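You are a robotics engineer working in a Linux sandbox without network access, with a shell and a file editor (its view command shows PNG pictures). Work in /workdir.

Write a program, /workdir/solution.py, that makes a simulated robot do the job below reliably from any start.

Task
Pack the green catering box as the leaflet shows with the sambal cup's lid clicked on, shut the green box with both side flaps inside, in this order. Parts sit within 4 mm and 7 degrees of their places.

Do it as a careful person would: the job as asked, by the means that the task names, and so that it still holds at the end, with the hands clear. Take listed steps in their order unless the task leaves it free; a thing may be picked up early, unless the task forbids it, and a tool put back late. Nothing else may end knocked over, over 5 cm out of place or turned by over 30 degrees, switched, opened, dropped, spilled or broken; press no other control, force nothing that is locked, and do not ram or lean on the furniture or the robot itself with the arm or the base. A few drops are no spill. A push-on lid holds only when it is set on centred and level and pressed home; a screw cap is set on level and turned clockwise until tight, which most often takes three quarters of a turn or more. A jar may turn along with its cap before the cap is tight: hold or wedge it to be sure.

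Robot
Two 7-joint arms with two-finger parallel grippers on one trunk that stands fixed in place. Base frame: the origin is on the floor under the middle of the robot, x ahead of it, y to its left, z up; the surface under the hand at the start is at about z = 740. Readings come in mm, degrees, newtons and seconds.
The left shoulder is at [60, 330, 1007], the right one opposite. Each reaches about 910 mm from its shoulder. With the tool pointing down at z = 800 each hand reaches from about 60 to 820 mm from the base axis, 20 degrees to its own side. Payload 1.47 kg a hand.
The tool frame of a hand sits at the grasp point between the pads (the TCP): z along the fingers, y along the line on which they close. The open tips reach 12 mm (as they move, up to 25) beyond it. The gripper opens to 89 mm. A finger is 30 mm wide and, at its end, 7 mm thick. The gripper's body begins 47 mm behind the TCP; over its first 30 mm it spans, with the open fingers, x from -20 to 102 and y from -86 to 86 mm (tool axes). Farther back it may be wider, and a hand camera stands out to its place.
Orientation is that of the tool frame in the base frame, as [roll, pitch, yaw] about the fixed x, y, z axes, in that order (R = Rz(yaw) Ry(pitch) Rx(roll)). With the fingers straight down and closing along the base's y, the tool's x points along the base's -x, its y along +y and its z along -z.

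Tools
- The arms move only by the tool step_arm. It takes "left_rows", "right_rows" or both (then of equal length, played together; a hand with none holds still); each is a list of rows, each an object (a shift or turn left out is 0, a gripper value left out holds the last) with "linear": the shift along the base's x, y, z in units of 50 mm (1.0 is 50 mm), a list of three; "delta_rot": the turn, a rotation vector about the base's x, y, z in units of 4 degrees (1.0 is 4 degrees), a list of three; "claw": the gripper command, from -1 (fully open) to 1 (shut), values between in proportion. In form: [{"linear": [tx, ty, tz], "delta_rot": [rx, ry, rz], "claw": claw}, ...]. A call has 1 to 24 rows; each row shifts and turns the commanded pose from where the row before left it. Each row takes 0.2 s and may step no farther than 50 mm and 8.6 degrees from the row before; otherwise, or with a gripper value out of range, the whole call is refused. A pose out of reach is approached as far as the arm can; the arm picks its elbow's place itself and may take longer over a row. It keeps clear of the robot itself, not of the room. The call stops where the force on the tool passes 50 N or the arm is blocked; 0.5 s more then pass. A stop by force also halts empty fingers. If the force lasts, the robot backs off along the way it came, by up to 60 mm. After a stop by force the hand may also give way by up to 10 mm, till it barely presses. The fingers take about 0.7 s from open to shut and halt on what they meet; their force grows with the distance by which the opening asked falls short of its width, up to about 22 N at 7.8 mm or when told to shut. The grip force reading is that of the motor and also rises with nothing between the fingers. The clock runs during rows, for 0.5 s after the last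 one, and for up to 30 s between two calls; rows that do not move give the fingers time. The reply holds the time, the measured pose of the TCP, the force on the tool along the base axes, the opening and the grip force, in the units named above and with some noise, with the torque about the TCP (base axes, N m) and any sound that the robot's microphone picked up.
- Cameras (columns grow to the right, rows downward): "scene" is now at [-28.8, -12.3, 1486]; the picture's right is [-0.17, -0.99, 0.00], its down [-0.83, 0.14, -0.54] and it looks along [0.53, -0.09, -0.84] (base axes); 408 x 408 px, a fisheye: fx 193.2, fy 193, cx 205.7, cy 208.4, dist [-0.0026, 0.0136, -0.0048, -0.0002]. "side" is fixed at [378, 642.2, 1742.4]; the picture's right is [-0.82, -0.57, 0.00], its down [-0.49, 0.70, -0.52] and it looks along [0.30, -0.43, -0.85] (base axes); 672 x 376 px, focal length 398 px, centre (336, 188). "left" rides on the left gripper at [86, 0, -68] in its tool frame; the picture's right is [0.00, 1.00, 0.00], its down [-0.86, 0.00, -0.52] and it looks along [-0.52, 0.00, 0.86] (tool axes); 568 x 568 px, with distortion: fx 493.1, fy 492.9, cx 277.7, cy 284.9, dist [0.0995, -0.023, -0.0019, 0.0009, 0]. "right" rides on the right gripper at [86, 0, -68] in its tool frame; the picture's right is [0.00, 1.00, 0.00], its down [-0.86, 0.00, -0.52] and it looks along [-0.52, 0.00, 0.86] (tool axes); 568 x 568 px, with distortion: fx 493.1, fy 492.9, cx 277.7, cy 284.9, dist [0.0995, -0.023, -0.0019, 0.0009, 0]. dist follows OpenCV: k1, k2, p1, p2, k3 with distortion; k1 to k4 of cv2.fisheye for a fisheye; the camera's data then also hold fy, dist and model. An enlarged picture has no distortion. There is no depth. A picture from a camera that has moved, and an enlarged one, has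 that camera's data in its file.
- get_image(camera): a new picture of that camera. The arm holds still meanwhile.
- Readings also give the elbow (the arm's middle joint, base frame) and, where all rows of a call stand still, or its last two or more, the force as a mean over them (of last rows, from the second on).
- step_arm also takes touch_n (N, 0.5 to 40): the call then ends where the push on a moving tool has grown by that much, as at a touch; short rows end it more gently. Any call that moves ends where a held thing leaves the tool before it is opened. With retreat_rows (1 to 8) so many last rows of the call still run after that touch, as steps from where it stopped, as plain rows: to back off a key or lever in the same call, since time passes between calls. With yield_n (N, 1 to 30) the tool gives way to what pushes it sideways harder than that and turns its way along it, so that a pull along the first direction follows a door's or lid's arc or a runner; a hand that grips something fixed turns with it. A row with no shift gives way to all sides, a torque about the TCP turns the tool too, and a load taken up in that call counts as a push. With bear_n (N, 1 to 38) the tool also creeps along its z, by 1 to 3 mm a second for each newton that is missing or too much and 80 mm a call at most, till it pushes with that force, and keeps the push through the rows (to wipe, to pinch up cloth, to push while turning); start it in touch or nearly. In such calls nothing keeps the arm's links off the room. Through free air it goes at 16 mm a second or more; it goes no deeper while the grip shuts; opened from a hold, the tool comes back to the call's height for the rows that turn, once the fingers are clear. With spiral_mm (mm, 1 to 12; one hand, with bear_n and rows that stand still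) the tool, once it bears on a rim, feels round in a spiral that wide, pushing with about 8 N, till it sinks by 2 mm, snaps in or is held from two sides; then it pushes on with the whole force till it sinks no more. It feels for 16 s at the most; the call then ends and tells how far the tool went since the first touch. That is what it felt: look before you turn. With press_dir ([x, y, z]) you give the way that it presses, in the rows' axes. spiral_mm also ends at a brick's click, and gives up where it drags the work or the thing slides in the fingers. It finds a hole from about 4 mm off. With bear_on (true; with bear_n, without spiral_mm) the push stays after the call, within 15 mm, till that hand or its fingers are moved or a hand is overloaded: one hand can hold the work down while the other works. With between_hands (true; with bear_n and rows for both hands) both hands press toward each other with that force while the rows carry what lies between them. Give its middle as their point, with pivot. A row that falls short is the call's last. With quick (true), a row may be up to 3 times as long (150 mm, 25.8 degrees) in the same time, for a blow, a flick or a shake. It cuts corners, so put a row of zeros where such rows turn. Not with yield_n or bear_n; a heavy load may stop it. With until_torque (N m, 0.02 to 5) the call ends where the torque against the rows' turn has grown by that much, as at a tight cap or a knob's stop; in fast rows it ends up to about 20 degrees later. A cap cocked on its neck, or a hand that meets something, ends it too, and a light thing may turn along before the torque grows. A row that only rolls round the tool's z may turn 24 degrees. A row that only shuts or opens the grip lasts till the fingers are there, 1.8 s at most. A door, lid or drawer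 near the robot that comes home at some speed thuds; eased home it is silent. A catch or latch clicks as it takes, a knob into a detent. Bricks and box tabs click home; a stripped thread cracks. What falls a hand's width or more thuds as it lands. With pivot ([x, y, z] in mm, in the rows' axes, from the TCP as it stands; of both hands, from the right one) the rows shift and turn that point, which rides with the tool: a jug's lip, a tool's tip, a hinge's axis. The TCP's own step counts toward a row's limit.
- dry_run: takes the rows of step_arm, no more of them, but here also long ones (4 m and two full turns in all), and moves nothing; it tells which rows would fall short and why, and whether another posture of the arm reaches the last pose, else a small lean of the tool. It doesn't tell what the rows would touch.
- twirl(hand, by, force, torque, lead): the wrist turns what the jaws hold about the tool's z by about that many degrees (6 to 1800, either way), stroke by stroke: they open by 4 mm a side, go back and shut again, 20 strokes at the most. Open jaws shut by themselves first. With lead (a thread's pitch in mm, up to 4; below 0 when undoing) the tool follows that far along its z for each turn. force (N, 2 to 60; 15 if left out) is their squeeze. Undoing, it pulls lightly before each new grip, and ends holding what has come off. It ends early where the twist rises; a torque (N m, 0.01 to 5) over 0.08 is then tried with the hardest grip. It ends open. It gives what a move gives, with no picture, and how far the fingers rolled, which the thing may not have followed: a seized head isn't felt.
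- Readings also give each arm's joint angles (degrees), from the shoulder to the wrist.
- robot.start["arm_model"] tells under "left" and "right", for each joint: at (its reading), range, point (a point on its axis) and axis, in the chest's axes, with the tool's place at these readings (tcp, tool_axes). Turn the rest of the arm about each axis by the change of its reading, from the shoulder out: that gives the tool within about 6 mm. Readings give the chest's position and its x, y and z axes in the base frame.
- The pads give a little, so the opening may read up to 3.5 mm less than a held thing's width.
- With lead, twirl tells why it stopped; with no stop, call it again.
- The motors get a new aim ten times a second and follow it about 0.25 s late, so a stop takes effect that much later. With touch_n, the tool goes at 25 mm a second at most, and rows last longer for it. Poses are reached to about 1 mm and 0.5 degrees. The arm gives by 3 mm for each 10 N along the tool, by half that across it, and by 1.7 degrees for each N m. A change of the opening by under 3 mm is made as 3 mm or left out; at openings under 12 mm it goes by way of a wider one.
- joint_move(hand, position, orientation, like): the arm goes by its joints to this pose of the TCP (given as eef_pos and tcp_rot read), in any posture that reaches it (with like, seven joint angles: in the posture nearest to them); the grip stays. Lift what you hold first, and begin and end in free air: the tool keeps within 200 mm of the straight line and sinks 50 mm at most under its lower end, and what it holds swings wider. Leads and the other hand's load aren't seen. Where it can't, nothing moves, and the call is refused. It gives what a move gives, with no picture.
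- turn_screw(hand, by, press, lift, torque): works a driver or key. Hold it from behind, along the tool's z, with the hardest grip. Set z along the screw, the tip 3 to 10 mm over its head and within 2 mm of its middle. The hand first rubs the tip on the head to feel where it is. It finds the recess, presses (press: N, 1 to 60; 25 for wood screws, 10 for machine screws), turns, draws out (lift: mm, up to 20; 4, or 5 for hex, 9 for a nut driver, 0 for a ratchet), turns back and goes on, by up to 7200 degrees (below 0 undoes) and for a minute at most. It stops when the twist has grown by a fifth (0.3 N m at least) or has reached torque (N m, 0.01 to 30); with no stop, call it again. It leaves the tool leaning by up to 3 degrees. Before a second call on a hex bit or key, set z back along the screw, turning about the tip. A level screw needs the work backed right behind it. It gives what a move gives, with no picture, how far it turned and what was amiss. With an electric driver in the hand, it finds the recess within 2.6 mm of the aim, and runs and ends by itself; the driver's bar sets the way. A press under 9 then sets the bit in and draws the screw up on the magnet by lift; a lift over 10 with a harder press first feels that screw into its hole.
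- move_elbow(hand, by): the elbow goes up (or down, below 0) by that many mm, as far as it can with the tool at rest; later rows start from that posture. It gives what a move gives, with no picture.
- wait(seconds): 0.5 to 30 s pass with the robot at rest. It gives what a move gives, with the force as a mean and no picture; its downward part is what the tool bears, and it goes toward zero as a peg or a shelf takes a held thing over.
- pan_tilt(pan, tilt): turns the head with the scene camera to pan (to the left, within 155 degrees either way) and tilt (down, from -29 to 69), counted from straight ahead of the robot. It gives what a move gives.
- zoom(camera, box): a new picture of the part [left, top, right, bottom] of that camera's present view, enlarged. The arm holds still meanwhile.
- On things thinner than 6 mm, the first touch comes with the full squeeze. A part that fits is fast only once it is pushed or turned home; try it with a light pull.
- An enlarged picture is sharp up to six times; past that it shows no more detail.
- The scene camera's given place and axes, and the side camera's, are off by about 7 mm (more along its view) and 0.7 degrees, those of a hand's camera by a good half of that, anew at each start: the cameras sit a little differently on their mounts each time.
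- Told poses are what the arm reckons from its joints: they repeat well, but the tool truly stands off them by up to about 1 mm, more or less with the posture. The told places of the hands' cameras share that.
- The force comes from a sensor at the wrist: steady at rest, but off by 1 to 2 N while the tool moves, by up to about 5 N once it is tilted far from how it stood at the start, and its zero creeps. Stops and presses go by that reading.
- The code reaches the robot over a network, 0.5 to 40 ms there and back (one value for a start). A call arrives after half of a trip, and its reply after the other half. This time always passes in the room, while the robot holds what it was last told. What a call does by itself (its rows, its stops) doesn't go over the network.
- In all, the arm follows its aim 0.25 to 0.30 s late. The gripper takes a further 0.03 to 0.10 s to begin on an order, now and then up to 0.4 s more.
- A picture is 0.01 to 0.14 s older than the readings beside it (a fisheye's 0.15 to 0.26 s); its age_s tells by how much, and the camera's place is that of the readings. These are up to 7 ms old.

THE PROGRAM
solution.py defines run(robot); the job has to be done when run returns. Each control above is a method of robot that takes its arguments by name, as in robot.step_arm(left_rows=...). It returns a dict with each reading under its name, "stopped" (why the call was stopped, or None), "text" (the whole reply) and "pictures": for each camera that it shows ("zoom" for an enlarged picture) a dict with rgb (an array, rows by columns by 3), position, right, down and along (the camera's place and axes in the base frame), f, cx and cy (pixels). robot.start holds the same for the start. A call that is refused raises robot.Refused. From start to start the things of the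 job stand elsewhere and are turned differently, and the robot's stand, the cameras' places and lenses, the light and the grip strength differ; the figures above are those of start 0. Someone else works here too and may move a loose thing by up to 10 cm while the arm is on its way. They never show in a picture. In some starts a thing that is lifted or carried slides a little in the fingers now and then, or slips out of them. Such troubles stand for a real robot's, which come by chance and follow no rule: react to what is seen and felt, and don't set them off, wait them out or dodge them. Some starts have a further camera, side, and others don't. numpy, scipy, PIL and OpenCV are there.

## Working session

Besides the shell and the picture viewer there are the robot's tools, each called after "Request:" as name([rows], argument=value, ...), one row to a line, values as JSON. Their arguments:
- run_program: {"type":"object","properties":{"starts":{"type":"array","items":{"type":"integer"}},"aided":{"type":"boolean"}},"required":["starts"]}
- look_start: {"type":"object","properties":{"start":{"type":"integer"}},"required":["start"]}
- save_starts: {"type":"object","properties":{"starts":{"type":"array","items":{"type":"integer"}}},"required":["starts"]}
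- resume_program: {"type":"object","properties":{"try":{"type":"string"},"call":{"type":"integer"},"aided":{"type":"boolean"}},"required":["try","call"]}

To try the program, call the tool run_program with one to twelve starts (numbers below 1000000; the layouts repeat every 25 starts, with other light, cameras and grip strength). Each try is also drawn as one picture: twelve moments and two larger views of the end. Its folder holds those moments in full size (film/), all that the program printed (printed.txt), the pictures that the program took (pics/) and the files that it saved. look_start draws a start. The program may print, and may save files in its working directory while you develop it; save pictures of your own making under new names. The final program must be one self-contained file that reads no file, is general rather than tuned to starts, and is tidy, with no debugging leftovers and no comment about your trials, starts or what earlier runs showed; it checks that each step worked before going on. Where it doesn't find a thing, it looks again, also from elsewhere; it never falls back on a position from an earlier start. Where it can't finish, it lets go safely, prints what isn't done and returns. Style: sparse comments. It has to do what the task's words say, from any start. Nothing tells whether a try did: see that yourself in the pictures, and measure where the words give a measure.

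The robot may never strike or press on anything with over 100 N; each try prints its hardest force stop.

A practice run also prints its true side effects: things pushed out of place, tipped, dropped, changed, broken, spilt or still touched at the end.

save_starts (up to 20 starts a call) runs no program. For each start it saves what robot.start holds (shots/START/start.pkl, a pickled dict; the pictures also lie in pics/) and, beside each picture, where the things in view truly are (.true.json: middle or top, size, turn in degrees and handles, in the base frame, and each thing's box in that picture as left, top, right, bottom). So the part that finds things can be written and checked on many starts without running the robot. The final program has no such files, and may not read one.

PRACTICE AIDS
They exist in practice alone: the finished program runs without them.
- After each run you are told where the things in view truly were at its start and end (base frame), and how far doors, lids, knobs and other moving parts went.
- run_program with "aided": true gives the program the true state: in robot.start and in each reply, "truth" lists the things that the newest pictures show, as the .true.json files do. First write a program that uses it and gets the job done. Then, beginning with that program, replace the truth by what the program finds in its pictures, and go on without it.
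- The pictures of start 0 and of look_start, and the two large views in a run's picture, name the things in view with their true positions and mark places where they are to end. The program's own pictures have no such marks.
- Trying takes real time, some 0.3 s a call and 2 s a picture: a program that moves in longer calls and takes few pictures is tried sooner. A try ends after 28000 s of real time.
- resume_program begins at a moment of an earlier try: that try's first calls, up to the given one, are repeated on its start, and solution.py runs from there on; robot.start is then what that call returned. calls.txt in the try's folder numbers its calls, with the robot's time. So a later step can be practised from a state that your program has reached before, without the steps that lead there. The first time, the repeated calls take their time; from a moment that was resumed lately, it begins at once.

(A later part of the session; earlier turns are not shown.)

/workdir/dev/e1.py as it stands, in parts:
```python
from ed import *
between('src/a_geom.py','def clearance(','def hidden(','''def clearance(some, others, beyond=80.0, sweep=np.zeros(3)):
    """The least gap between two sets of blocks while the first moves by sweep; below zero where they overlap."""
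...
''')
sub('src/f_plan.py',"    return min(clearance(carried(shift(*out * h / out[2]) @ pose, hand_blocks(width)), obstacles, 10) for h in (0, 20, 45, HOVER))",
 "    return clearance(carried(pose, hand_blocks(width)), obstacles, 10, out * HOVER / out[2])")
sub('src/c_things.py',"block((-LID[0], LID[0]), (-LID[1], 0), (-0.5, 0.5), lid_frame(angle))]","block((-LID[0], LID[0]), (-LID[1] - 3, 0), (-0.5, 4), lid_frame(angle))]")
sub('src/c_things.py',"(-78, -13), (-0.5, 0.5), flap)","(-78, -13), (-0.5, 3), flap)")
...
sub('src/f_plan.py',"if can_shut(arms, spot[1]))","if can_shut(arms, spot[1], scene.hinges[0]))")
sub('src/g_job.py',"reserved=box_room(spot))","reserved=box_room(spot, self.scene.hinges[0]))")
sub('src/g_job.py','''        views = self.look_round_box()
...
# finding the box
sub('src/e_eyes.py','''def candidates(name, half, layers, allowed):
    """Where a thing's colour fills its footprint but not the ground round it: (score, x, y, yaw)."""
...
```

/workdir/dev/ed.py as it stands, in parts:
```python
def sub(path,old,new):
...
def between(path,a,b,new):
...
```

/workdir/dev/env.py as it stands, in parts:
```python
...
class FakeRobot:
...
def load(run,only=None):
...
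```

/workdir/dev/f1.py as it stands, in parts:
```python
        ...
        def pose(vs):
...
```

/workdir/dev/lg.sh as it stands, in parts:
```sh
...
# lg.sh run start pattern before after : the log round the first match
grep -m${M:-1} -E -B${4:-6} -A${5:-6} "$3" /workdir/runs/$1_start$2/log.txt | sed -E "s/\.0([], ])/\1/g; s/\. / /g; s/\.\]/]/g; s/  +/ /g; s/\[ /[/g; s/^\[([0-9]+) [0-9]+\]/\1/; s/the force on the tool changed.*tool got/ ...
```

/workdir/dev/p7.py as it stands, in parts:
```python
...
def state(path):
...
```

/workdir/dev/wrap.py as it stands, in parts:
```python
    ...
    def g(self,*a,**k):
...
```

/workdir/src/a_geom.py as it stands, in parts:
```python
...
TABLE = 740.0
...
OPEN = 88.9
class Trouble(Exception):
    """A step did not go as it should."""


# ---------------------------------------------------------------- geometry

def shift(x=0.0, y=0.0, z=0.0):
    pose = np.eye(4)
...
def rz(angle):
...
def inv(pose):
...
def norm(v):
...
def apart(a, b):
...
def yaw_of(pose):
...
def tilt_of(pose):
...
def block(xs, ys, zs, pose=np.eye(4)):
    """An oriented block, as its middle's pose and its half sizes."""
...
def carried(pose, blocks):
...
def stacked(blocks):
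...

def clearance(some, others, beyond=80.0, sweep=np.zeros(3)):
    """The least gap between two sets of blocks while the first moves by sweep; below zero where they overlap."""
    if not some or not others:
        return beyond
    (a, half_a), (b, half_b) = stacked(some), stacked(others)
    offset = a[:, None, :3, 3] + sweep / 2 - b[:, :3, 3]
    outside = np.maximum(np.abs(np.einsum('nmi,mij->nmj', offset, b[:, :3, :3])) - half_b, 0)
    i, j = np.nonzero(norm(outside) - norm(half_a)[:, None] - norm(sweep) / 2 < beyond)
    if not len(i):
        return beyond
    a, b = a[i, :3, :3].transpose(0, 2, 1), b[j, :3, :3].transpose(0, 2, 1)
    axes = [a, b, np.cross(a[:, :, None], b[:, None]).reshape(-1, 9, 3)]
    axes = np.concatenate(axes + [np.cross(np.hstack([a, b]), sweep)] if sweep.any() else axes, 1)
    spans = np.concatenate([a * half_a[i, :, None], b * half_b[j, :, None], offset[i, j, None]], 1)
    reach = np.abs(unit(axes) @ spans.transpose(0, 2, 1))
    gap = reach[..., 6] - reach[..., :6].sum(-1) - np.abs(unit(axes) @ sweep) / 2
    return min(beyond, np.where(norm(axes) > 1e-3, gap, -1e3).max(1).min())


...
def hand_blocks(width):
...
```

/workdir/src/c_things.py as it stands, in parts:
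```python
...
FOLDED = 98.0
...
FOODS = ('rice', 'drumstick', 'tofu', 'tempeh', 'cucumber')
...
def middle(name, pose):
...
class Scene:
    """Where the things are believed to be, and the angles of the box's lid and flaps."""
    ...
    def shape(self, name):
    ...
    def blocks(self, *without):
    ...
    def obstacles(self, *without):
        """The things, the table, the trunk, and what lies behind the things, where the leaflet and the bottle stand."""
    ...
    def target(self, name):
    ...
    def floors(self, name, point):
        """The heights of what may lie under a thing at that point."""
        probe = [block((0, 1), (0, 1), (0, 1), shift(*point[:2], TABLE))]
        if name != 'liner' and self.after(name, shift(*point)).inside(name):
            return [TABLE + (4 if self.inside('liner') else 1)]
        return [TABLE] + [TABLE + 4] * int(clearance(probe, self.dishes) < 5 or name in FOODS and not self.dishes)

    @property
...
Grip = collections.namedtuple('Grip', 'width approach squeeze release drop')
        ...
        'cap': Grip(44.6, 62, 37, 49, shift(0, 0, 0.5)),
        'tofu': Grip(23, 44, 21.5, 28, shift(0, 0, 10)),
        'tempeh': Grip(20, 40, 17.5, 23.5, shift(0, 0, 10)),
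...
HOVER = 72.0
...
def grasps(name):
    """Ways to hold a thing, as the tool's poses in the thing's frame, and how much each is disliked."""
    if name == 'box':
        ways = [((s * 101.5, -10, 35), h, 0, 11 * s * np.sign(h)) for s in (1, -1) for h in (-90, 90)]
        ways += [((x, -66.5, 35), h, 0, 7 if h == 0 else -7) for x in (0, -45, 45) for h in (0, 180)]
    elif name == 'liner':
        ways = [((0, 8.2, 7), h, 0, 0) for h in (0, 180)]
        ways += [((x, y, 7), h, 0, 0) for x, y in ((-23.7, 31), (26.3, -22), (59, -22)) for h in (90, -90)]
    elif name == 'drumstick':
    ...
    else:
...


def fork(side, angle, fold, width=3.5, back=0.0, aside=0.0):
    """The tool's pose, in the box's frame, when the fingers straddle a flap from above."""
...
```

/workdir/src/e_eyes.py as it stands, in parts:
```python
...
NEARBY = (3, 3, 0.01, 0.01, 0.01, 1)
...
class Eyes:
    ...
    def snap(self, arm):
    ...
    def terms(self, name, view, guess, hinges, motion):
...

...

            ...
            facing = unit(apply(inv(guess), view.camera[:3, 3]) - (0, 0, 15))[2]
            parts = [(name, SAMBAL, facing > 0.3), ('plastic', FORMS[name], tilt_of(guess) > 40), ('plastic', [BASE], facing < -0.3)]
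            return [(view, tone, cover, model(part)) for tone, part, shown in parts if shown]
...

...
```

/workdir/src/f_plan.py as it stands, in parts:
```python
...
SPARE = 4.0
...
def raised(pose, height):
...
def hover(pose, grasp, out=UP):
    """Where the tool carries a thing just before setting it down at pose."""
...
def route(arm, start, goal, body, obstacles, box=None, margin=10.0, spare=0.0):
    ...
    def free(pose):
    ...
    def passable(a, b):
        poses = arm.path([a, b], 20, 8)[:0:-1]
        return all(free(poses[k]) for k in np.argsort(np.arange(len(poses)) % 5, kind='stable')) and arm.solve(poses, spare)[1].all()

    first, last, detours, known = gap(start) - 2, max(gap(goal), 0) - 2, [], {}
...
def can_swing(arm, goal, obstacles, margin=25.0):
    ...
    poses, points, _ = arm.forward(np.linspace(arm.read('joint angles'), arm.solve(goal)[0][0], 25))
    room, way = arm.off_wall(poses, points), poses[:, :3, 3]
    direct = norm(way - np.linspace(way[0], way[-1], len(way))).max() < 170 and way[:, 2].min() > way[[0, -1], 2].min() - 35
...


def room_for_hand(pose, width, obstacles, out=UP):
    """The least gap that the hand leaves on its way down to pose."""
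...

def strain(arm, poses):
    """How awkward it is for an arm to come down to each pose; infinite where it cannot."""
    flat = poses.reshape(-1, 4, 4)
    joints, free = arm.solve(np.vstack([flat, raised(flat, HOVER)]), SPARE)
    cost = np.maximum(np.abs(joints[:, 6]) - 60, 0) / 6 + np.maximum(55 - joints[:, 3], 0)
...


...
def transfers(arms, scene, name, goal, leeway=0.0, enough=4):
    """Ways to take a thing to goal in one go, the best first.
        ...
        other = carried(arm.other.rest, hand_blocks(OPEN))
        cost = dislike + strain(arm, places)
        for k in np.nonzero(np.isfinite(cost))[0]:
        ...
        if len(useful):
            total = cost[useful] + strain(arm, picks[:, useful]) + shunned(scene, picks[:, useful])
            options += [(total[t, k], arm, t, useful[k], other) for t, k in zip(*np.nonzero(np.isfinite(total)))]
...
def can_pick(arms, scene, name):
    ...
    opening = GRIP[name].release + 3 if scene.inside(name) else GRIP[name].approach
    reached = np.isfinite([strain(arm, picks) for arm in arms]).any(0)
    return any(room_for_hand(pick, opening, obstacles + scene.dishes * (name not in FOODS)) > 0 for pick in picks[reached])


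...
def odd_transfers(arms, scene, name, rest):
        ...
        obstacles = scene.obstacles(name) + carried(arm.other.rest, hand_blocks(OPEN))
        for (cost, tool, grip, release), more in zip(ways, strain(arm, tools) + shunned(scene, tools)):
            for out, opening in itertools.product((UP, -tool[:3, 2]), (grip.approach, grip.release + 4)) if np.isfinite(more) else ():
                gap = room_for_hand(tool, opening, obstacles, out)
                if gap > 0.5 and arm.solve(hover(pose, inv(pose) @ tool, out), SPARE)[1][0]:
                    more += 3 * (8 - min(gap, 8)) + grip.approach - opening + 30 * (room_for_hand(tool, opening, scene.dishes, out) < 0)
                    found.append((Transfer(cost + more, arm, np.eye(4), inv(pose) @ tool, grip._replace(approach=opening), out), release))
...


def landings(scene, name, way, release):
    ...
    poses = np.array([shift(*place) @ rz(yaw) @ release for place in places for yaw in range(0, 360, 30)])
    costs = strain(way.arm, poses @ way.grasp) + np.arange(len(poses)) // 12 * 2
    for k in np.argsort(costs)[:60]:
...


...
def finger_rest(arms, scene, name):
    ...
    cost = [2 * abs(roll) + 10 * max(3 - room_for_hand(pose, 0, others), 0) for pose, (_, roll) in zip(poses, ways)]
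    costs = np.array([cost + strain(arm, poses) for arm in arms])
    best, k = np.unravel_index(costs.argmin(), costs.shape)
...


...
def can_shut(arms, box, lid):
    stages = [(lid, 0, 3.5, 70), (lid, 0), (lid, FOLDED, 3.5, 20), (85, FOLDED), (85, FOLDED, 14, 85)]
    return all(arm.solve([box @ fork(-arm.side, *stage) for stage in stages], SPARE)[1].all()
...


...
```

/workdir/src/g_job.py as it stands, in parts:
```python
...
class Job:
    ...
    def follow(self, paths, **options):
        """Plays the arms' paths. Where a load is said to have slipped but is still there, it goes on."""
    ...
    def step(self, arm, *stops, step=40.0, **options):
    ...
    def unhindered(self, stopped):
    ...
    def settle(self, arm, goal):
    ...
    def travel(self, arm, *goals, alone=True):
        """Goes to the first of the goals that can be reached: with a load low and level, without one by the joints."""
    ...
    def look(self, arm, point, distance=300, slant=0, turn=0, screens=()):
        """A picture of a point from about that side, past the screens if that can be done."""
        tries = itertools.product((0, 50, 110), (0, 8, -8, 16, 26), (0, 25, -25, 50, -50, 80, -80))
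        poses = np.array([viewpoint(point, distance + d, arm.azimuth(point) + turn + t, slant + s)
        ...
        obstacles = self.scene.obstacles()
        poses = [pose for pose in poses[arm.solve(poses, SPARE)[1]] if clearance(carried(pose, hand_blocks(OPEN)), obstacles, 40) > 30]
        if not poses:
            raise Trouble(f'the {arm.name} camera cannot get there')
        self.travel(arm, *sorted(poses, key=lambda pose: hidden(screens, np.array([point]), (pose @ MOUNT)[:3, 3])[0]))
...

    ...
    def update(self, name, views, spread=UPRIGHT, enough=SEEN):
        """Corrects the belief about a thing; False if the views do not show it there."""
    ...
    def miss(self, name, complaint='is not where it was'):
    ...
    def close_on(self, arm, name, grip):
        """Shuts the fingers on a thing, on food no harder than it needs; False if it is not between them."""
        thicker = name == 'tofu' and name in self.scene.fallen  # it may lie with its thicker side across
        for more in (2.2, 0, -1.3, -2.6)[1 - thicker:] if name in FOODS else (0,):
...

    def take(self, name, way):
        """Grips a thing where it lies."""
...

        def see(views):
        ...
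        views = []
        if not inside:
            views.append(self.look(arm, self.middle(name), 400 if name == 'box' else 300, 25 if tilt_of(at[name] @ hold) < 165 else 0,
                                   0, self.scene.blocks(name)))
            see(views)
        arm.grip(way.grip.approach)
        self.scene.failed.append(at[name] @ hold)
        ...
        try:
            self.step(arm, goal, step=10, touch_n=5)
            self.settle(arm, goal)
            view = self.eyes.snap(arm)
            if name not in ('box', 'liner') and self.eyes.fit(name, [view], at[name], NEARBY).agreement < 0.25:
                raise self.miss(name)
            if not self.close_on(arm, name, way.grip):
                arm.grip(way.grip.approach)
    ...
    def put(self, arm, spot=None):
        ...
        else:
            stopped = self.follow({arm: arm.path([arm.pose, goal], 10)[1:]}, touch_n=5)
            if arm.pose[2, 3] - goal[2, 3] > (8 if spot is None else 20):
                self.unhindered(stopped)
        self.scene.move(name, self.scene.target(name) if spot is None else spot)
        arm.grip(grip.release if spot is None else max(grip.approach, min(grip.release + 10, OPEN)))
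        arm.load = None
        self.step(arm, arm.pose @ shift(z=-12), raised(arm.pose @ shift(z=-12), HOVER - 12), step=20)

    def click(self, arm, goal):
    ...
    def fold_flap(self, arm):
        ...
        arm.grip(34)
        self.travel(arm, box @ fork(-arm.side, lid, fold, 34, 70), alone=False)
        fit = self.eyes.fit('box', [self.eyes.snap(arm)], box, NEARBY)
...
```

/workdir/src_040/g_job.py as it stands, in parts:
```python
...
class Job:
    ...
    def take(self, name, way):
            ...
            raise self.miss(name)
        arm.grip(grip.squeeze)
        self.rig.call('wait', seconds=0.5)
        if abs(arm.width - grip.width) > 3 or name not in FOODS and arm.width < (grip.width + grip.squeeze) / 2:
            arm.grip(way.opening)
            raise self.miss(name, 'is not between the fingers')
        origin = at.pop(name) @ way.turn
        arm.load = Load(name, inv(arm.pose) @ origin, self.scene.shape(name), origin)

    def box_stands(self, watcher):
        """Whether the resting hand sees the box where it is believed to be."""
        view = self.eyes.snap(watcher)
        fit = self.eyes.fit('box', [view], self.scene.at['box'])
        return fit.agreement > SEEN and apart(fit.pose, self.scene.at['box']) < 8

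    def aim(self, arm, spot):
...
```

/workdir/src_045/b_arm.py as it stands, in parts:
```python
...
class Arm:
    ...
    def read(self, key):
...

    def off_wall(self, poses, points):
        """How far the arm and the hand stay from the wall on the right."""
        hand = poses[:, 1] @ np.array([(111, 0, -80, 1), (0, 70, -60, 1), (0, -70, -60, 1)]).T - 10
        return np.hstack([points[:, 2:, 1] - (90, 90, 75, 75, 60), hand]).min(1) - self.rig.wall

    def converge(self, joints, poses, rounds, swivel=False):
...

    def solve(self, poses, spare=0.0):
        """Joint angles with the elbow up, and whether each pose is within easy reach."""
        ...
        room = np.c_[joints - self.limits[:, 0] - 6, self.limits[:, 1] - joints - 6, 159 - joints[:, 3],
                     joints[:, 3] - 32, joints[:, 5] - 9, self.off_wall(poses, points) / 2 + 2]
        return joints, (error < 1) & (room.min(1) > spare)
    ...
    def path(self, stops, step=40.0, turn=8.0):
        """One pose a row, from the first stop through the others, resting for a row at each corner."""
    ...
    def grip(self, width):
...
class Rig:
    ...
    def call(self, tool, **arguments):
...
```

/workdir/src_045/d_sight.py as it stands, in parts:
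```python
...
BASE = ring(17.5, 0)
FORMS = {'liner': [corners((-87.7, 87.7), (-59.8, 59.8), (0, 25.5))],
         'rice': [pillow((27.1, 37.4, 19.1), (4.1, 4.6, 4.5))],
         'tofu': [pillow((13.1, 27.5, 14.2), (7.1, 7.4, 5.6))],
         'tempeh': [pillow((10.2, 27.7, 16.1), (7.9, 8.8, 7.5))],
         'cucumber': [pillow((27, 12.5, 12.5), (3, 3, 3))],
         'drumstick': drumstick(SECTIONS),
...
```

```bash
cd /workdir && export OMP_NUM_THREADS=1 OPENBLAS_NUM_THREADS=1; cat > dev/q2.py <<'E'
exec(open('/workdir/dev/env.py').read())
import pickle
d=pickle.load(open(sys.argv[1],'rb')); st=pickle.load(open(sorted(__import__('glob').glob(os.path.dirname(sys.argv[1])+'/state_*.pkl'))[0],'rb'))
rig=Rig(FakeRobot(st['start'])); rig.state.update(d['state']); rig.wall=d['wall']
sc=Scene(); vars(sc).update(d['scene']); arm=getattr(rig,d['arm']); g=d['goals'][0]
print('hinges',sc.hinges,'box',sc.at['box'][:3,3],yaw_of(sc.at['box']),'arm',arm.pose[:3,3],arm.width,'other',arm.other.pose[:3,3],arm.other.width)
print('goal',g[:3,3],g[:3,2],arm.solve(g),arm.solve(g,-4)[1])
body=carried(g,hand_blocks(arm.width))
for n in sc.at: 
    c=clearance(body,carried(sc.at[n],sc.shape(n)))
    if c<40: print(n,c)
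print('room',[round(clearance(body,[b])) for b in sc.obstacles(*sc.at)],'other',clearance(body,carried(arm.other.pose,hand_blocks(OPEN))))
print('trodden',np.array(sc.trodden)[np.array(sc.trodden)[:,0]>730].round())
E
timeout 100 python3 dev/q2.py runs/048_start38/noway_662.pkl; ls runs/048_start52/noway*; timeout 100 python3 dev/q2.py $(ls runs/048_start52/noway* | head -1); grep -E "fit box \[.*,.*,.*,.*\]" runs/048_start38/log.txt | tail -22 | cut -c1-130 | sed -E 's/\[[0-9, ]{20,}\]//' | tail -9; python3 - <<'E'
import pickle
d=pickle.load(open('/workdir/runs/048_start38/shots.pkl','rb'))
print([(s['call'],s['truth'].get('box lid',{}).get('now')) for s in d['shots'][40:150:7]])
E
```

```text
hinges [113.5  98.   -1. ] box [432.5  35.6 740. ] -74.37037160240799 arm [ 447.8    0.8 1085.6] 33.5 other [486.  147.4 898.7] 12.1
goal [599.7 -54.6 951.1] [-0.4 -0.1 -0.9] (array([[ 25.1,  72.1,   0. ,  30. ,   5. , 131.2, -79. ]]), array([False])) [False]
box 14.93043661215519
room [80, 80, 80, 80, 80, 80, 80, 80, 80] other 46.851752902358356
trodden [[839. -94.]
 [834. -95.]
 [835. -94.]]
runs/048_start52/noway_526.pkl
hinges [105.8   1.1   0.5] box [370.8  -0.8 740. ] -90.02768411626985 arm [ 430.2 -310.5 1166.7] 60.0 other [ 430.   310.8 1167. ] 88.4
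goal [ 469.8 -148.9  848.5] [-0.5  0.3 -0.8] (array([[ 11.9,  26.9,   0. , 103.2,  23.4,  81.7,  29.6]]), array([ True])) [ True]
box 6.207680873068579
room [80, 80, 80, 80, 80, 80, 80, 80, 80] other 80.0
trodden [[738. 244.]
 [740. 354.]
 [737. 244.]
 [735. 242.]
 [738. 354.]
 [738. 353.]]
[863 1201]   fit box  0.79 moved 0.8 err [ 0.6  0.9 -0.5] 0.0 [121.5  55.   -1.3]
[863 1201]   fit box  0.56 moved 1.3 err [ 0.6  1.4 -0.5] 0.0 [110.1  52.5  -5.4]
[863 1201]   fit box  0.79 moved 0.8 err [ 0.6  0.8 -0.5] 0.0 [121.5  55.   -1.3]
[863 1201]   fit box  0.39 moved 0.7 err [ 0.7  0.7 -0.5] 0.1 [43.2 55.1 -1.8]
[863 1201]   fit box  0.56 moved 0.8 err [ 0.7  0.9 -0.5] 0.1 [-1.9 68.2 -0.7]
[863 1201]   fit box  0.71 moved 0.7 err [ 0.6  0.7 -0.5] 0.1 [121.5   6.6  -1. ]
[863 1201]   fit box  0.68 moved 0.8 err [ 0.6  0.8 -0.5] 0.1 [121.4 103.9  -1.1]
[863 1201]   fit box  0.69 moved 1.0 err [ 0.6  1.  -0.5] 0.1 [121.4  55.2  60.2]
[863 1201]   fit box  0.69 moved 0.9 err [ 0.6  1.  -0.5] 0.0 [121.4  55.1 104.1]
[(148, -9.6), (170, -15.8), (196, -15.8), (239, -16.0), (267, -16.0), (294, -16.0), (338, -16.2), (402, -16.5), (428, -16.5), (488, -16.7), (511, -16.7), (550, -16.9), (575, -16.9), (641, -17.2), (671, -19.0), (701, -21.1)]
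```

```bash
cd /workdir && for s in 43 29; do n=$(grep -m1 "STOP step_arm" runs/048_start$s/log.txt | sed -E 's/^\[([0-9]+) .*/\1/'); grep -m1 "STOP step_arm" runs/048_start$s/log.txt | cut -c1-230; grep -B2 -A1 -E "^$n " runs/048_start$s/trace.txt | cut -c1-130; grep -B3 -m1 "STOP step_arm" runs/048_start$s/log.txt | head -3 | cut -c1-100; done; grep -c "STOP" runs/04[0-8]*/log.txt | tr '\n' ' ' | sed 's/runs.//g; s/.log.txt//g'; grep -h "STOP" runs/04[0-8]*/log.txt | grep -v "left the tool" | sed -E 's/ l\[.*//; s/; the commanded.*//' | cut -c1-150 | head -20
```

```text
[66 108] STOP step_arm stopped in row 5 (right hand): the force on the tool changed by as much as was asked; the commanded pose now lies on the row's line, as far along as the tool got l[-6,-18,0,102,13,96,85] r[24,66,-1,49,-7,56,
63 pack/take joint 0 1.7s r [756.1 -53.8 846.1] [24, 61, -1, 46, -6, 63, 37] w18.5 g0.0 F[ 0.1  0.4 -0.1]
65 pack/take step_ 1 1.7s r [757.2 -53.5 820. ] [24, 62, -1, 49, -7, 59, 37] w18.5 g0.1 F[-0.1  0.2 -0.6]
66 pack/take step_ 5 2.5s r [757.5 -54.5 782. ] [24, 66, -1, 49, -7, 56, 38] w18.5 g0.2 F[-0.2  0.2 -0.2]
67 pack/take step_ 4 2.2s r [757.1 -54.  845.3] [24, 61, -1, 46, -6, 63, 36] w18.5 g0.1 F[-0.2  0.  -0.7]
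[58 93] take liner
[61 100]   fit liner [20] 0.84 moved 0.6 err [-1.5 -1.6  0. ] 0.2 
[64 103]   fit liner [21] 0.79 moved 0.9 err [-2.4 -1.7  0. ] 0.4 
[64 108] STOP step_arm stopped in row 5 (right hand): the force on the tool changed by as much as was asked; the commanded pose now lies on the row's line, as far along as the tool got l[-6,-17,0,102,13,96,86] r[23,67,0,50,-3,43,1
61 set_aside/take joint 0 3.1s r [787.6 -38.1 846.7] [22, 61, 0, 50, -3, 50, 9] w18.5 g0.0 F[0.3 0.2 0.4]
63 set_aside/take step_ 1 1.2s r [789.5 -36.6 821.2] [23, 63, 0, 50, -3, 46, 9] w18.5 g0.0 F[ 0.6 -0.1  0.6]
64 set_aside/take step_ 5 2.5s r [789.5 -36.5 779.9] [23, 67, 0, 50, -3, 43, 10] w18.5 g0.1 F[0.2 0.  0.9]
65 set_aside/take step_ 4 1.4s r [789.  -37.  847.6] [23, 61, 0, 49, -3, 50, 9] w18.5 g0.0 F[ 0.4 -0.2 -0.1]
[57 91] take liner
[59 100]   fit liner [20] 0.95 moved 2.0 err [-1.  -1.2  0. ] 0.1 
[62 104]   fit liner [21] 0.65 moved 2.2 err [ 0.2 -3.1  0. ] 0.1 
040_start11:1 040_start12:2 040_start13:3 040_start15:0 040_start16:2 040_start20:3 041_start21:0 041_start22:0 041_start23:0 041_start24:0 042_start21:6 042_start22:7 042_start23:0 043_start0:0 043_start1:3 043_start6:1 044_start22:2 044_start23:0 044_start24:6 044_start3:1 044_start7:2 044_start9:6 047_start27:2 048_start116:0 048_start29:1 048_start35:4 048_start38:2 048_start39:5 048_start42:2 048_start43:3 048_start52:0 [373 476] STOP step_arm stopped in row 3 (right hand): the force on the tool changed by as much as was asked
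[478 599] STOP step_arm stopped in row 2 (right hand): the force on the tool changed by as much as was asked
[654 796] STOP step_arm stopped in row 3 (right hand): the force on the tool changed by as much as was asked
[528 685] STOP step_arm stopped in row 3 (right hand): the force on the tool changed by as much as was asked
[619 823] STOP step_arm stopped in row 6 (right hand): the arm was blocked (forearm on something outside)
[679 943] STOP step_arm stopped in row 3 (right hand): the force on the tool changed by as much as was asked
[65 106] STOP step_arm stopped in row 4 (left hand): the force on the tool changed by as much as was asked
[103 195] STOP step_arm stopped in row 2 (left hand): the force on the tool changed by as much as was asked
[615 737] STOP step_arm stopped in row 2 (right hand): the force on the tool changed by as much as was asked
[482 715] STOP step_arm stopped in row 2 (right hand): the force on the tool changed by as much as was asked
[778 1077] STOP step_arm stopped in row 3 (right hand): the force on the tool changed by as much as was asked
[1040 1403] STOP step_arm stopped in row 2 (right hand): the force on the tool changed by as much as was asked
[713 903] STOP step_arm stopped in row 2 (right hand): the force on the tool changed by as much as was asked
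[333 424] STOP step_arm stopped in row 2 (right hand): the force on the tool changed by as much as was asked
[953 1176] STOP step_arm stopped in row 3 (right hand): the force on the tool changed by as much as was asked
[653 850] STOP step_arm stopped in row 3 (right hand): the force on the tool changed by as much as was asked
[886 1139] STOP step_arm stopped in row 2 (right hand): the force on the tool changed by as much as was asked
[41 74] STOP step_arm stopped in row 2 (left hand): the force on the tool changed by as much as was asked
[68 113] STOP step_arm stopped in row 4 (left hand): the force on the tool changed by as much as was asked
[64 108] STOP step_arm stopped in row 5 (right hand): the force on the tool changed by as much as was asked
```

```bash
cd /workdir && grep -E "ALL" runs/048_start35/log.txt | sed -E 's/\.0([], ])/\1/g; s/\. / /g; s/  +/ /g; s/\[ /[/g' | cut -c1-200 | tail -8;  tail -1 runs/048_start35/printed.txt; grep -E "^[0-9]+ (shut/)?(tuck_in|shut/tuck_in|shut/press_lid|tuck_in/unfork)" runs/048_start35/trace.txt | sed -E 's/\[[-0-9]+(, [-0-9]+){6}\] //g; s/  +/ /g; s/shut.//' | cut -c1-150 | head -40; python3 - <<'E'
import pickle
d=pickle.load(open('/workdir/runs/048_start35/shots.pkl','rb'))
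for s in d['shots'][-22:]: print(s['call'],s['ctx'][-1:],s['truth']['box']['centre'],s['truth']['box']['yaw'],s['truth']['liner']['centre'],s['truth']['liner']['yaw'],end='; ')
E
```

```text
[148 192] ALL line[1 1 -0.5]0
[207 270] ALL line[1 0 -0.5]0 drum[1.5 1.1 -0.5]0
[394 551] ALL line[1 0 -0.5]0 drum[1.5 1.1 -0.5]0 rice[0.5 1.3 -1.5]0
[436 604] ALL line[1 0 -0.5]0 drum[1.5 1.1 -0.5]0 rice[0.5 1.3 -1.5]0 cup[3 -0.4 -1.5]
[514 687] ALL line[1 0 -0.5]0 drum[0.5 1.1 -0.5]0 rice[0.5 1.3 -1.5]0 cup[1 -0.5 -1.5] cap[1 -0.5 -0.5]
[578 760] ALL line[1 0 -0.5]0 drum[0.5 1.1 -0.5]0 rice[0.5 1.3 -1.5]0 cup[0.1 -1.5 -1.5] cap[0.1 -1.5 -0.5] tofu[1 0.8 -1 ]0
[641 836] ALL line[1 0 -0.5]0 drum[0.5 1.1 -0.5]0 rice[0.5 0.3 -1.5]0 cup[0.1 -1.5 -1.5] cap[0.1 -1.5 -0.5] tofu[1 0.8 -1 ]0 temp[0.7 -1.7 -1.5]-1
[755 974] ALL line[0.9 3 -0.5]0 drum[-0.5 2 -0.5]1 rice[1.5 1.4 -1.5]0 cup[0 1.5 -1.5] cap[0 1.5 -0.5] tofu[1 2.8 -1 ]0 temp[0.6 0.3 -1.5]-1 cucu[1.3 0.8 -1 ]1
t=1124 cpu=82 line[ 0.9  3.  -0.5]0 drum[-2.1  2.5 -0.5]2 rice[ 0.1  1.4 -1.5]1 cup[-0.6  1.5 -1.5] cap[-0.6  1.5 -0.5] tofu[ 0.4  2.5 -1. ]0 temp[ 0.1  0.5 -1.5]-1 cucu[ 1.   0.9 -1. ]1
770 tuck_in step_ 1 1.9s l [ 430.1 310.9 1167. ] w33.7 g0.1 F[-0.4 0.1 0.1]
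771 tuck_in step_ 23 5.2s l [556.6 127.2 957.2] w33.7 g0.1 F[-0.3 0. 0.5]
772 tuck_in joint 0 1.0s l [556.3 126.7 956.8] w33.7 g0.0 F[-0.5 -0.3 0.4]
774 tuck_in step_ 4 3.4s l [534.4 127.9 890.6] w33.7 g0.0 F[-0.2 0.1 0.5]
775 tuck_in step_ 1 1.2s l [534.4 127.9 890.9] w3.5 g0.0 F[-0.4 0. 0.4]
776 tuck_in step_ 15 3.7s l [507.4 93.6 899.8] w3.5 g0.1 F[-0.5 0. 0.5]
777 tuck_in step_ 1 0.9s l [507.5 93.9 899.9] w11.7 g0.0 F[-0.5 -0.1 0.6]
778 tuck_in step_ 1 0.8s l [506.4 89.5 899.9] w11.7 g0.1 F[-0.4 -0.2 0.4]
779 tuck_in step_ 1 1.1s r [ 448.9 -38.1 1045.4] w34.3 g0.1 F[ 0.2 0.6 -0.3]
780 tuck_in step_ 5 1.8s r [ 553.2 -137. 1046.2] w34.3 g0.1 F[ 0.1 0.1 -0.1]
781 tuck_in step_ 3 1.1s r [ 552.7 -136.1 957.4] w34.3 g0.0 F[0. 0.5 0.6]
783 tuck_in step_ 4 3.6s r [ 531.2 -136.4 890.3] w34.3 g0.0 F[0.2 0.2 0. ]
784 tuck_in step_ 1 1.1s r [ 531.2 -136.4 890.3] w2.9 g0.1 F[0. 0.3 0. ]
785 tuck_in step_ 15 3.6s r [ 504.4 -100.8 899.9] w0.4 g4.6 F[ 0.7 0. -0.6]
786 tuck_in step_ 1 5.5s r [ 504.3 -101. 899.9] w0.4 g4.0 F[ 0. 0.4 -0.2]
787 tuck_in step_ 1 1.0s r [ 504.3 -100.9 900. ] w12.1 g0.0 F[ 0. 0.3 -0.1]
788 tuck_in step_ 1 0.9s r [ 504.3 -101. 899.9] w0.9 g22.8 F[-0.1 0.2 -0.1]
789 tuck_in step_ 1 0.8s r [ 504.4 -100.9 899.8] w0.4 g23.1 F[-0.3 0. 2.1]
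790 tuck_in step_ 1 0.7s r [ 504.7 -100.9 899.7] w0.4 g23.1 F[-0.7 -0.2 4.2]
791 tuck_in step_ 1 0.8s r [ 504.5 -100.8 899.7] w0.4 g22.8 F[-0.3 -0.3 5.7]
792 tuck_in step_ 4 1.4s l [486.5 89.3 897.8] w11.7 g0.2 F[0. 0.1 0.2] r [ 482.8 -100.6 898. ] w0.9 g22.7 F[0. 1.7 4.7]
793 tuck_in step_ 4 1.3s l [465.1 89.9 892.7] w11.7 g0.0 F[-0.2 0. 0.3] r [ 463.1 -101.6 891.8] w0.4 g23.3 F[1.9 2. 4.2]
794 tuck_in step_ 4 1.4s l [445.7 91.1 880.9] w11.7 g0.1 F[-0.2 -0.2 0. ] r [ 444.1 -100.8 881.7] w0.9 g22.6 F[2.7 0.8 4.7]
795 tuck_in step_ 4 1.3s l [430. 89.7 868.2] w11.7 g0.0 F[-0.1 -0.1 0.5] r [ 426.6 -101. 867.3] w0.4 g22.8 F[3.1 1.5 3.3]
796 tuck_in step_ 4 1.4s l [416.9 90.7 851.4] w11.7 g0.1 F[-0.2 0.2 0.1] r [ 413.9 -100.6 849.3] w0.4 g22.7 F[1.9 1.5 5.3]
797 tuck_in/unfork step_ 1 1.2s l [416.8 90.7 851.4] w14.7 g0.1 F[-0.5 0.2 0.2]
798 tuck_in/unfork step_ 1 1.4s r [ 413.4 -100.8 849.1] w14.1 g0.0 F[ 0.9 1.3 -0.7]
799 tuck_in/unfork step_ 12 3.0s l [461.2 90.5 972.6] w14.3 g0.1 F[-0.2 0. -0.2]
800 tuck_in/unfork joint 0 2.0s l [ 429.8 310.9 1167.6] w14.3 g0.1 F[-0.4 0. 0.2]
801 tuck_in/unfork step_ 13 3.1s r [ 454.6 -101.2 968. ] w14.1 g0.0 F[0.4 0.8 0. ]
802 tuck_in/unfork joint 0 2.1s r [ 430.2 -311.2 1167.2] w14.1 g0.1 F[ 0.1 1. -0.5]
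818 press_lid step_ 1 4.3s r [ 430.2 -310.9 1167.3] w0.0 g20.0 F[ 0.5 0.9 -0.7]
819 press_lid joint 0 2.0s l [ 429.6 310.6 1167.6] w88.4 g0.1 F[-0.2 -0.1 0.4]
820 press_lid joint 0 1.8s r [477.5 -6.4 938.8] w0.0 g20.1 F[ 0.1 0.8 -0.2]
821 press_lid step_ 17 4.0s r [395. -5.7 825.4] w0.0 g20.3 F[-0.2 0.7 -0.1]
822 press_lid step_ 1 0.8s r [394.8 -5.1 823.9] w0.0 g20.3 F[-0.1 0.5 -0.2]
823 press_lid step_ 1 0.7s r [395.6 -6.1 822.6] w0.0 g20.0 F[-0.1 0.8 -0.2]
824 press_lid step_ 1 0.7s r [394.5 -5. 820.4] w0.0 g19.6 F[-0.2 0.3 0.2]
825 press_lid step_ 1 0.8s r [395.4 -5.6 819.9] w0.0 g22.2 F[-1.1 0.4 2. ]
826 press_lid step_ 1 0.8s r [395.4 -5.7 819.7] w0.0 g21.6 F[-0.1 0.3 3.8]
752 ['inspect'] [434.0, -1.0, 769.0] -91.0 [437.0, -2.0, 754.0] -91.0; 755 ['inspect'] [434.0, -1.0, 769.0] -91.0 [437.0, -2.0, 754.0] -91.0; 757 ['look_round_box'] [434.0, -1.0, 769.0] -91.0 [437.0, -2.0, 754.0] -91.0; 759 ['look_round_box'] [434.0, -1.0, 769.0] -91.0 [437.0, -2.0, 754.0] -91.0; 761 ['look_round_box'] [434.0, -1.0, 769.0] -91.0 [437.0, -2.0, 754.0] -91.0; 765 ['look_round_box'] [434.0, -1.0, 769.0] -91.0 [437.0, -2.0, 754.0] -91.0; 767 ['look_round_box'] [434.0, -1.0, 769.0] -91.0 [437.0, -2.0, 754.0] -91.0; 769 ['look_round_box'] [434.0, -1.0, 769.0] -91.0 [437.0, -2.0, 754.0] -91.0; 773 ['tuck_in'] [434.0, -1.0, 769.0] -91.0 [437.0, -2.0, 754.0] -91.0; 782 ['tuck_in'] [435.0, -2.0, 769.0] -91.0 [437.0, -4.0, 754.0] -92.0; 805 ['look_round_box'] [435.0, -4.0, 769.0] -92.0 [437.0, -5.0, 754.0] -92.0; 807 ['look_round_box'] [435.0, -4.0, 769.0] -92.0 [437.0, -5.0, 754.0] -92.0; 809 ['look_round_box'] [435.0, -4.0, 769.0] -92.0 [437.0, -5.0, 754.0] -92.0; 813 ['look_round_box'] [435.0, -4.0, 769.0] -92.0 [437.0, -5.0, 754.0] -92.0; 815 ['look_round_box'] [435.0, -4.0, 769.0] -92.0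 [437.0, -5.0, 754.0] -92.0; 817 ['look_round_box'] [435.0, -4.0, 769.0] -92.0 [437.0, -5.0, 754.0] -92.0; 830 ['look_round_box'] [435.0, -4.0, 769.0] -92.0 [438.0, -5.0, 754.0] -92.0; 832 ['look_round_box'] [435.0, -4.0, 769.0] -92.0 [438.0, -5.0, 754.0] -92.0; 834 ['look_round_box'] [435.0, -4.0, 769.0] -92.0 [438.0, -5.0, 754.0] -92.0; 837 ['look_round_box'] [435.0, -4.0, 769.0] -92.0 [438.0, -5.0, 754.0] -92.0; 839 ['look_round_box'] [435.0, -4.0, 769.0] -92.0 [438.0, -5.0, 754.0] -92.0; 841 ['look_round_box'] [435.0, -4.0, 769.0] -92.0 [438.0, -5.0, 754.0] -92.0; 
```

```bash
cd /workdir && export OMP_NUM_THREADS=1 OPENBLAS_NUM_THREADS=1; cp -r src src_048; python3 - <<'E'
import sys; sys.path.insert(0,'dev')
from ed import *
# distance helper
sub('src/a_geom.py','''def clearance(some''','''def distances(points, blocks):
    """From each point to each block."""
    middles, half = stacked(blocks)
    local = np.einsum('nmi,mij->nmj', points[:, None] - middles[:, :3, 3], middles[:, :3, :3])
    return norm(np.maximum(np.abs(local) - half, 0))


def clearance(some''')
sub('src/a_geom.py','''    outside = np.maximum(np.abs(np.einsum('nmi,mij->nmj', offset, b[:, :3, :3])) - half_b, 0)
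    i, j = np.nonzero(norm(outside) - norm(half_a)[:, None] - norm(sweep) / 2 < beyond)
''','''    i, j = np.nonzero(distances(a[:, :3, 3] + sweep / 2, others) - norm(half_a)[:, None] - norm(sweep) / 2 < beyond)
''')
sub('src/b_arm.py','''    def off_wall(self, poses, points):
        """How far the arm and the hand stay from the wall on the right."""
        hand = poses[:, 1] @ np.array([(111, 0, -80, 1), (0, 70, -60, 1), (0, -70, -60, 1)]).T - 10
        return np.hstack([points[:, 2:, 1] - (90, 90, 75, 75, 60), hand]).min(1) - self.rig.wall
''','''    def leeway(self, poses, points, obstacles):
        """How far the arm and the hand stay from the wall on the right, and the forearm from the obstacles."""
        hand = poses[:, 1] @ np.array([(111, 0, -80, 1), (0, 70, -60, 1), (0, -70, -60, 1)]).T - 10
        gaps = [points[:, 2:, 1] - (90, 90, 75, 75, 60) - self.rig.wall, hand - self.rig.wall]
        gaps += [distances(spots, obstacles) - 66 for spots in np.linspace(points[:, 4], points[:, 3], 6)[:3] if obstacles]
        return np.hstack(gaps).min(1)
''')
sub('src/b_arm.py','def solve(self, poses, spare=0.0):','def solve(self, poses, spare=0.0, obstacles=()):')
sub('src/b_arm.py','self.off_wall(poses, points) / 2 + 2]','self.leeway(poses, points, obstacles) / 2 + 2]')
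sub('src/f_plan.py','''        return all(free(poses[k]) for k in np.argsort(np.arange(len(poses)) % 5, kind='stable')) and arm.solve(poses, spare)[1].all()
''','''        return (all(free(poses[k]) for k in np.argsort(np.arange(len(poses)) % 5, kind='stable'))
                and arm.solve(poses, spare, obstacles)[1].all())
''')
sub('src/f_plan.py','room, way = arm.off_wall(poses, points), poses[:, :3, 3]','room, way = arm.leeway(poses, points, obstacles), poses[:, :3, 3]')
sub('src/f_plan.py','def strain(arm, poses):','def strain(arm, poses, obstacles):')
sub('src/f_plan.py','raised(flat, HOVER)]), SPARE)','raised(flat, HOVER)]), SPARE, [b for b in obstacles if b[0][2, 3] > TABLE + 70])')
sub('src/f_plan.py','dislike + strain(arm, places)','dislike + strain(arm, places, there)')
sub('src/f_plan.py','strain(arm, picks[:, useful])','strain(arm, picks[:, useful], here)')
sub('src/f_plan.py','[strain(arm, picks) for arm','[strain(arm, picks, obstacles) for arm')
sub('src/f_plan.py','strain(arm, tools) +','strain(arm, tools, obstacles) +')
sub('src/f_plan.py','strain(way.arm, poses @ way.grasp) +','strain(way.arm, poses @ way.grasp, obstacles) +')
sub('src/f_plan.py','[cost + strain(arm, poses) for','[cost + strain(arm, poses, others) for')
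sub('src/f_plan.py','''                gap = room_for_hand(tool, opening, obstacles, out)
                if gap > 0.5 and arm.solve(hover(pose, inv(pose) @ tool, out), SPARE)[1][0]:
''','''                gap, above = room_for_hand(tool, opening, obstacles, out), hover(pose, inv(pose) @ tool, out)
                if gap > 0.5 and room_for_hand(above, opening, obstacles) > min(gap + 2, 5) and arm.solve(above, SPARE, obstacles)[1][0]:
''')
sub('src/f_plan.py','''    stages = [(lid, 0, 3.5, 70), (lid, 0), (lid, FOLDED, 3.5, 20),''','''    stages = [(lid, 0, 3.5, 55), (lid, 0), (lid, FOLDED, 3.5, 20),''')
# cup outline
sub('src/e_eyes.py',"('plastic', FORMS[name], tilt_of(guess) > 40), ('plastic', [BASE], facing < -0.3)]","('plastic', [BASE], facing < -0.3),\n                     ('plastic', FORMS[name], facing < 0.3 or tilt_of(guess) > 40)]")
# floors
sub('src/c_things.py','''        probe = [block((0, 1), (0, 1), (0, 1), shift(*point[:2], TABLE))]
''','')
sub('src/c_things.py','''        return [TABLE] + [TABLE + 4] * int(clearance(probe, self.dishes) < 5 or name in FOODS and not self.dishes)
''','''        away = min((norm((dish[:3, 3] - point)[:2]) for dish, _ in self.dishes), default=0 if name in FOODS else np.inf)
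        return [floor for floor, likely in ((TABLE, away > 40), (TABLE + 4, away < 100)) if likely]
''')
sub('src/c_things.py',"'tofu': Grip(23, 44, 21.5, 28,","'tofu': Grip(23.5, 44, 25.8, 28,")
sub('src/c_things.py',"ways = [((0, 8.2, 7), h, 0, 0) for h in (0, 180)]\n        ways += [((x, y, 7), h","ways = [((0, 8.2, 8), h, 0, 0) for h in (0, 180)]\n        ways += [((x, y, 8), h")
between('src/g_job.py','        thicker = name','    def take(','''        arm.grip(grip.squeeze)
        if name not in FOODS:
            return (grip.width + 2 * grip.squeeze) / 3 < arm.width < grip.width + 3
        for _ in range(5):  # the fingers may overshoot by 3 mm, which breaks tofu that is already squeezed
            force = arm.read('finger_force')
            self.rig.call('wait', seconds=0.5)
            if (force + arm.read('finger_force')) / 2 > (0.8 if name == 'tofu' else 2):
                return abs(arm.width - grip.width) < 5
            if arm.width < grip.width - 3:
                break
            arm.grip(arm.width - 2)
        return False

''')
sub('src/g_job.py','''        if not inside:
            views.append(self.look(arm, self.middle(name), 400 if name == 'box' else 300, 25 if tilt_of(at[name] @ hold) < 165 else 0,
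                                   0, self.scene.blocks(name)))
            see(views)
''','''        with contextlib.suppress(OutOfSight):
            if not inside:
                slant = 25 if tilt_of(at[name] @ hold) < 165 else 0
                views.append(self.look(arm, self.middle(name), 400 if name == 'box' else 300, slant, 0, self.scene.blocks(name)))
                see(views)
''')
sub('src/g_job.py','''            self.step(arm, goal, step=10, touch_n=5)
            self.settle(arm, goal)
            view = self.eyes.snap(arm)
            if name not in ('box', 'liner') and self.eyes.fit(name, [view], at[name], NEARBY).agreement < 0.25:
                raise self.miss(name)
''','''            stopped = self.follow({arm: arm.path([arm.pose, goal], 10)[1:]}, touch_n=5)
            if apart(arm.pose, goal) > 7:
                self.unhindered(stopped)
            self.settle(arm, raised(goal, 2 if stopped else 0))
            fit = self.eyes.fit(name, [self.eyes.snap(arm)], at[name], NEARBY)
            if name not in ('box', 'liner') and fit.shown > 0.15 and fit.agreement < 0.25:
                raise self.miss(name)
''')
sub('src/g_job.py','(0, 8, -8, 16, 26), (0, 25','(0, 8, -8, 16, -16, 26, -26, -45), (0, 25')
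sub('src/g_job.py',"raise Trouble(f'the {arm.name} camera cannot get there')","raise OutOfSight(f'the {arm.name} camera cannot get there')")
sub('src/g_job.py',"poses[arm.solve(poses, SPARE)[1]] if clearance","poses[arm.solve(poses, SPARE, obstacles)[1]] if clearance")
sub('src/a_geom.py','''    """A step did not go as it should."""
''','''    """A step did not go as it should."""


class OutOfSight(Trouble):
    """A camera cannot get to where it should look from."""
''')
sub('src/g_job.py',"self.travel(arm, box @ fork(-arm.side, lid, fold, 34, 70), alone=False)","self.travel(arm, *(box @ fork(-arm.side, lid, fold, 34, back) for back in (70, 50)), alone=False)")
E
cat > dev/q3.py <<'E'
exec(open('/workdir/dev/env.py').read())
import pickle
st=pickle.load(open('/workdir/runs/048_start38/state_148.pkl','rb')); rig=Rig(FakeRobot(st['start'])); rig.wall=-520
sc=Scene(); sc.at=st['at']; sc.hinges=st['hinges']; sc.dishes=st['dishes']; sc.trodden=st['trodden']
for w in transfers(rig.arms,sc,'drumstick',sc.target('drumstick')): print(w.arm.name,w.cost)
for x in (370,402,434,466,498):
    print(x,[[max([l for l in range(100,136,3) if can_shut(rig.arms,shift(x,y,TABLE)@rz(yaw),l)],default=0) for yaw in (-105,-90,-75)] for y in (-70,-35,0,35,70)])
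E
timeout 300 python3 dev/q3.py; cat dev/p3.py
```

```text
left 59.77210513757785
left 64.69255800299959
left 68.8891105435045
370 [[0, 0, 0], [121, 0, 0], [0, 133, 0], [0, 0, 121], [0, 0, 0]]
402 [[0, 0, 0], [115, 0, 0], [0, 127, 0], [0, 0, 115], [0, 0, 0]]
434 [[109, 0, 0], [112, 118, 115], [112, 121, 112], [115, 118, 112], [0, 0, 109]]
466 [[103, 112, 112], [106, 115, 109], [109, 115, 109], [109, 115, 106], [112, 112, 103]]
498 [[100, 106, 106], [103, 109, 106], [103, 112, 103], [106, 109, 103], [106, 106, 100]]
exec(open('/workdir/dev/env.py').read()); exec(open('/workdir/dev/lay25.py').read())
def desc(G): return f"{round(bearing(G[:3,1])+90)%360}/{np.degrees(np.arcsin(G[2,0])):.0f}"
for s in [int(a) for a in sys.argv[1:]] or range(25):
    rig,sc=layout(s); rig.wall=min(-500,*(p[1,3]-110 for p in sc.at.values())); t=time.time(); best=None; n=0
    if len(sc.at)<9: print(s,'missing',set(ORDER)-set(sc.at)); continue
    for pose,inway in itertools.islice(box_spots(rig.arms,sc),5):
        n+=1
        w=[None] if pose is sc.at['box'] else transfers(rig.arms,sc,'box',pose)
        if not w: continue
        h=hard_things(rig.arms,sc,pose)
        if best is None or h<best[0]: best=(h,pose,w[0]); IW=inway
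        if h==0: break
    t1=time.time()-t
    if best is None: print(s,'NO SPOT',n); continue
    h,pose,w=best; out=[f"box {pose[:2,3].round().astype(int)} {yaw_of(pose):.0f} n{n} h{h} {IW or ''}"]
    for name in ('box',)+ORDER:
        goal=pose if name=='box' else sc.target(name)
        if name=='box' and w is None: continue
        t=time.time(); w=best_transfer(rig.arms,sc,name,goal) or best_transfer(rig.arms,sc,name,goal,3); txt='NONE'
        if w:
            held=w.turn@w.grasp; body=hand_blocks(GRIP[name].width)+carried(inv(held),sc.shape(name))
            r=route(w.arm,hover(sc.at[name],held),hover(goal,w.grasp),body,sc.obstacles(name)+carried(w.arm.other.rest,hand_blocks(OPEN)),sc.at['box'])
            txt=f"{w.arm.name[0]}{desc(w.grasp)}"+(f"c{w.cost:.0f}" if w.cost>70 else '')+(f" h{max(p[2,3] for p in r)-r[-1][2,3]:.0f}" if max(p[2,3] for p in r)-r[-1][2,3]>8 else '')+(f" {time.time()-t:.0f}s" if time.time()-t>4 else '')
        out.append(f"{name[:3]}:{txt}"); sc.move(name,goal)
    print(s,' '.join(out),flush=True)
```

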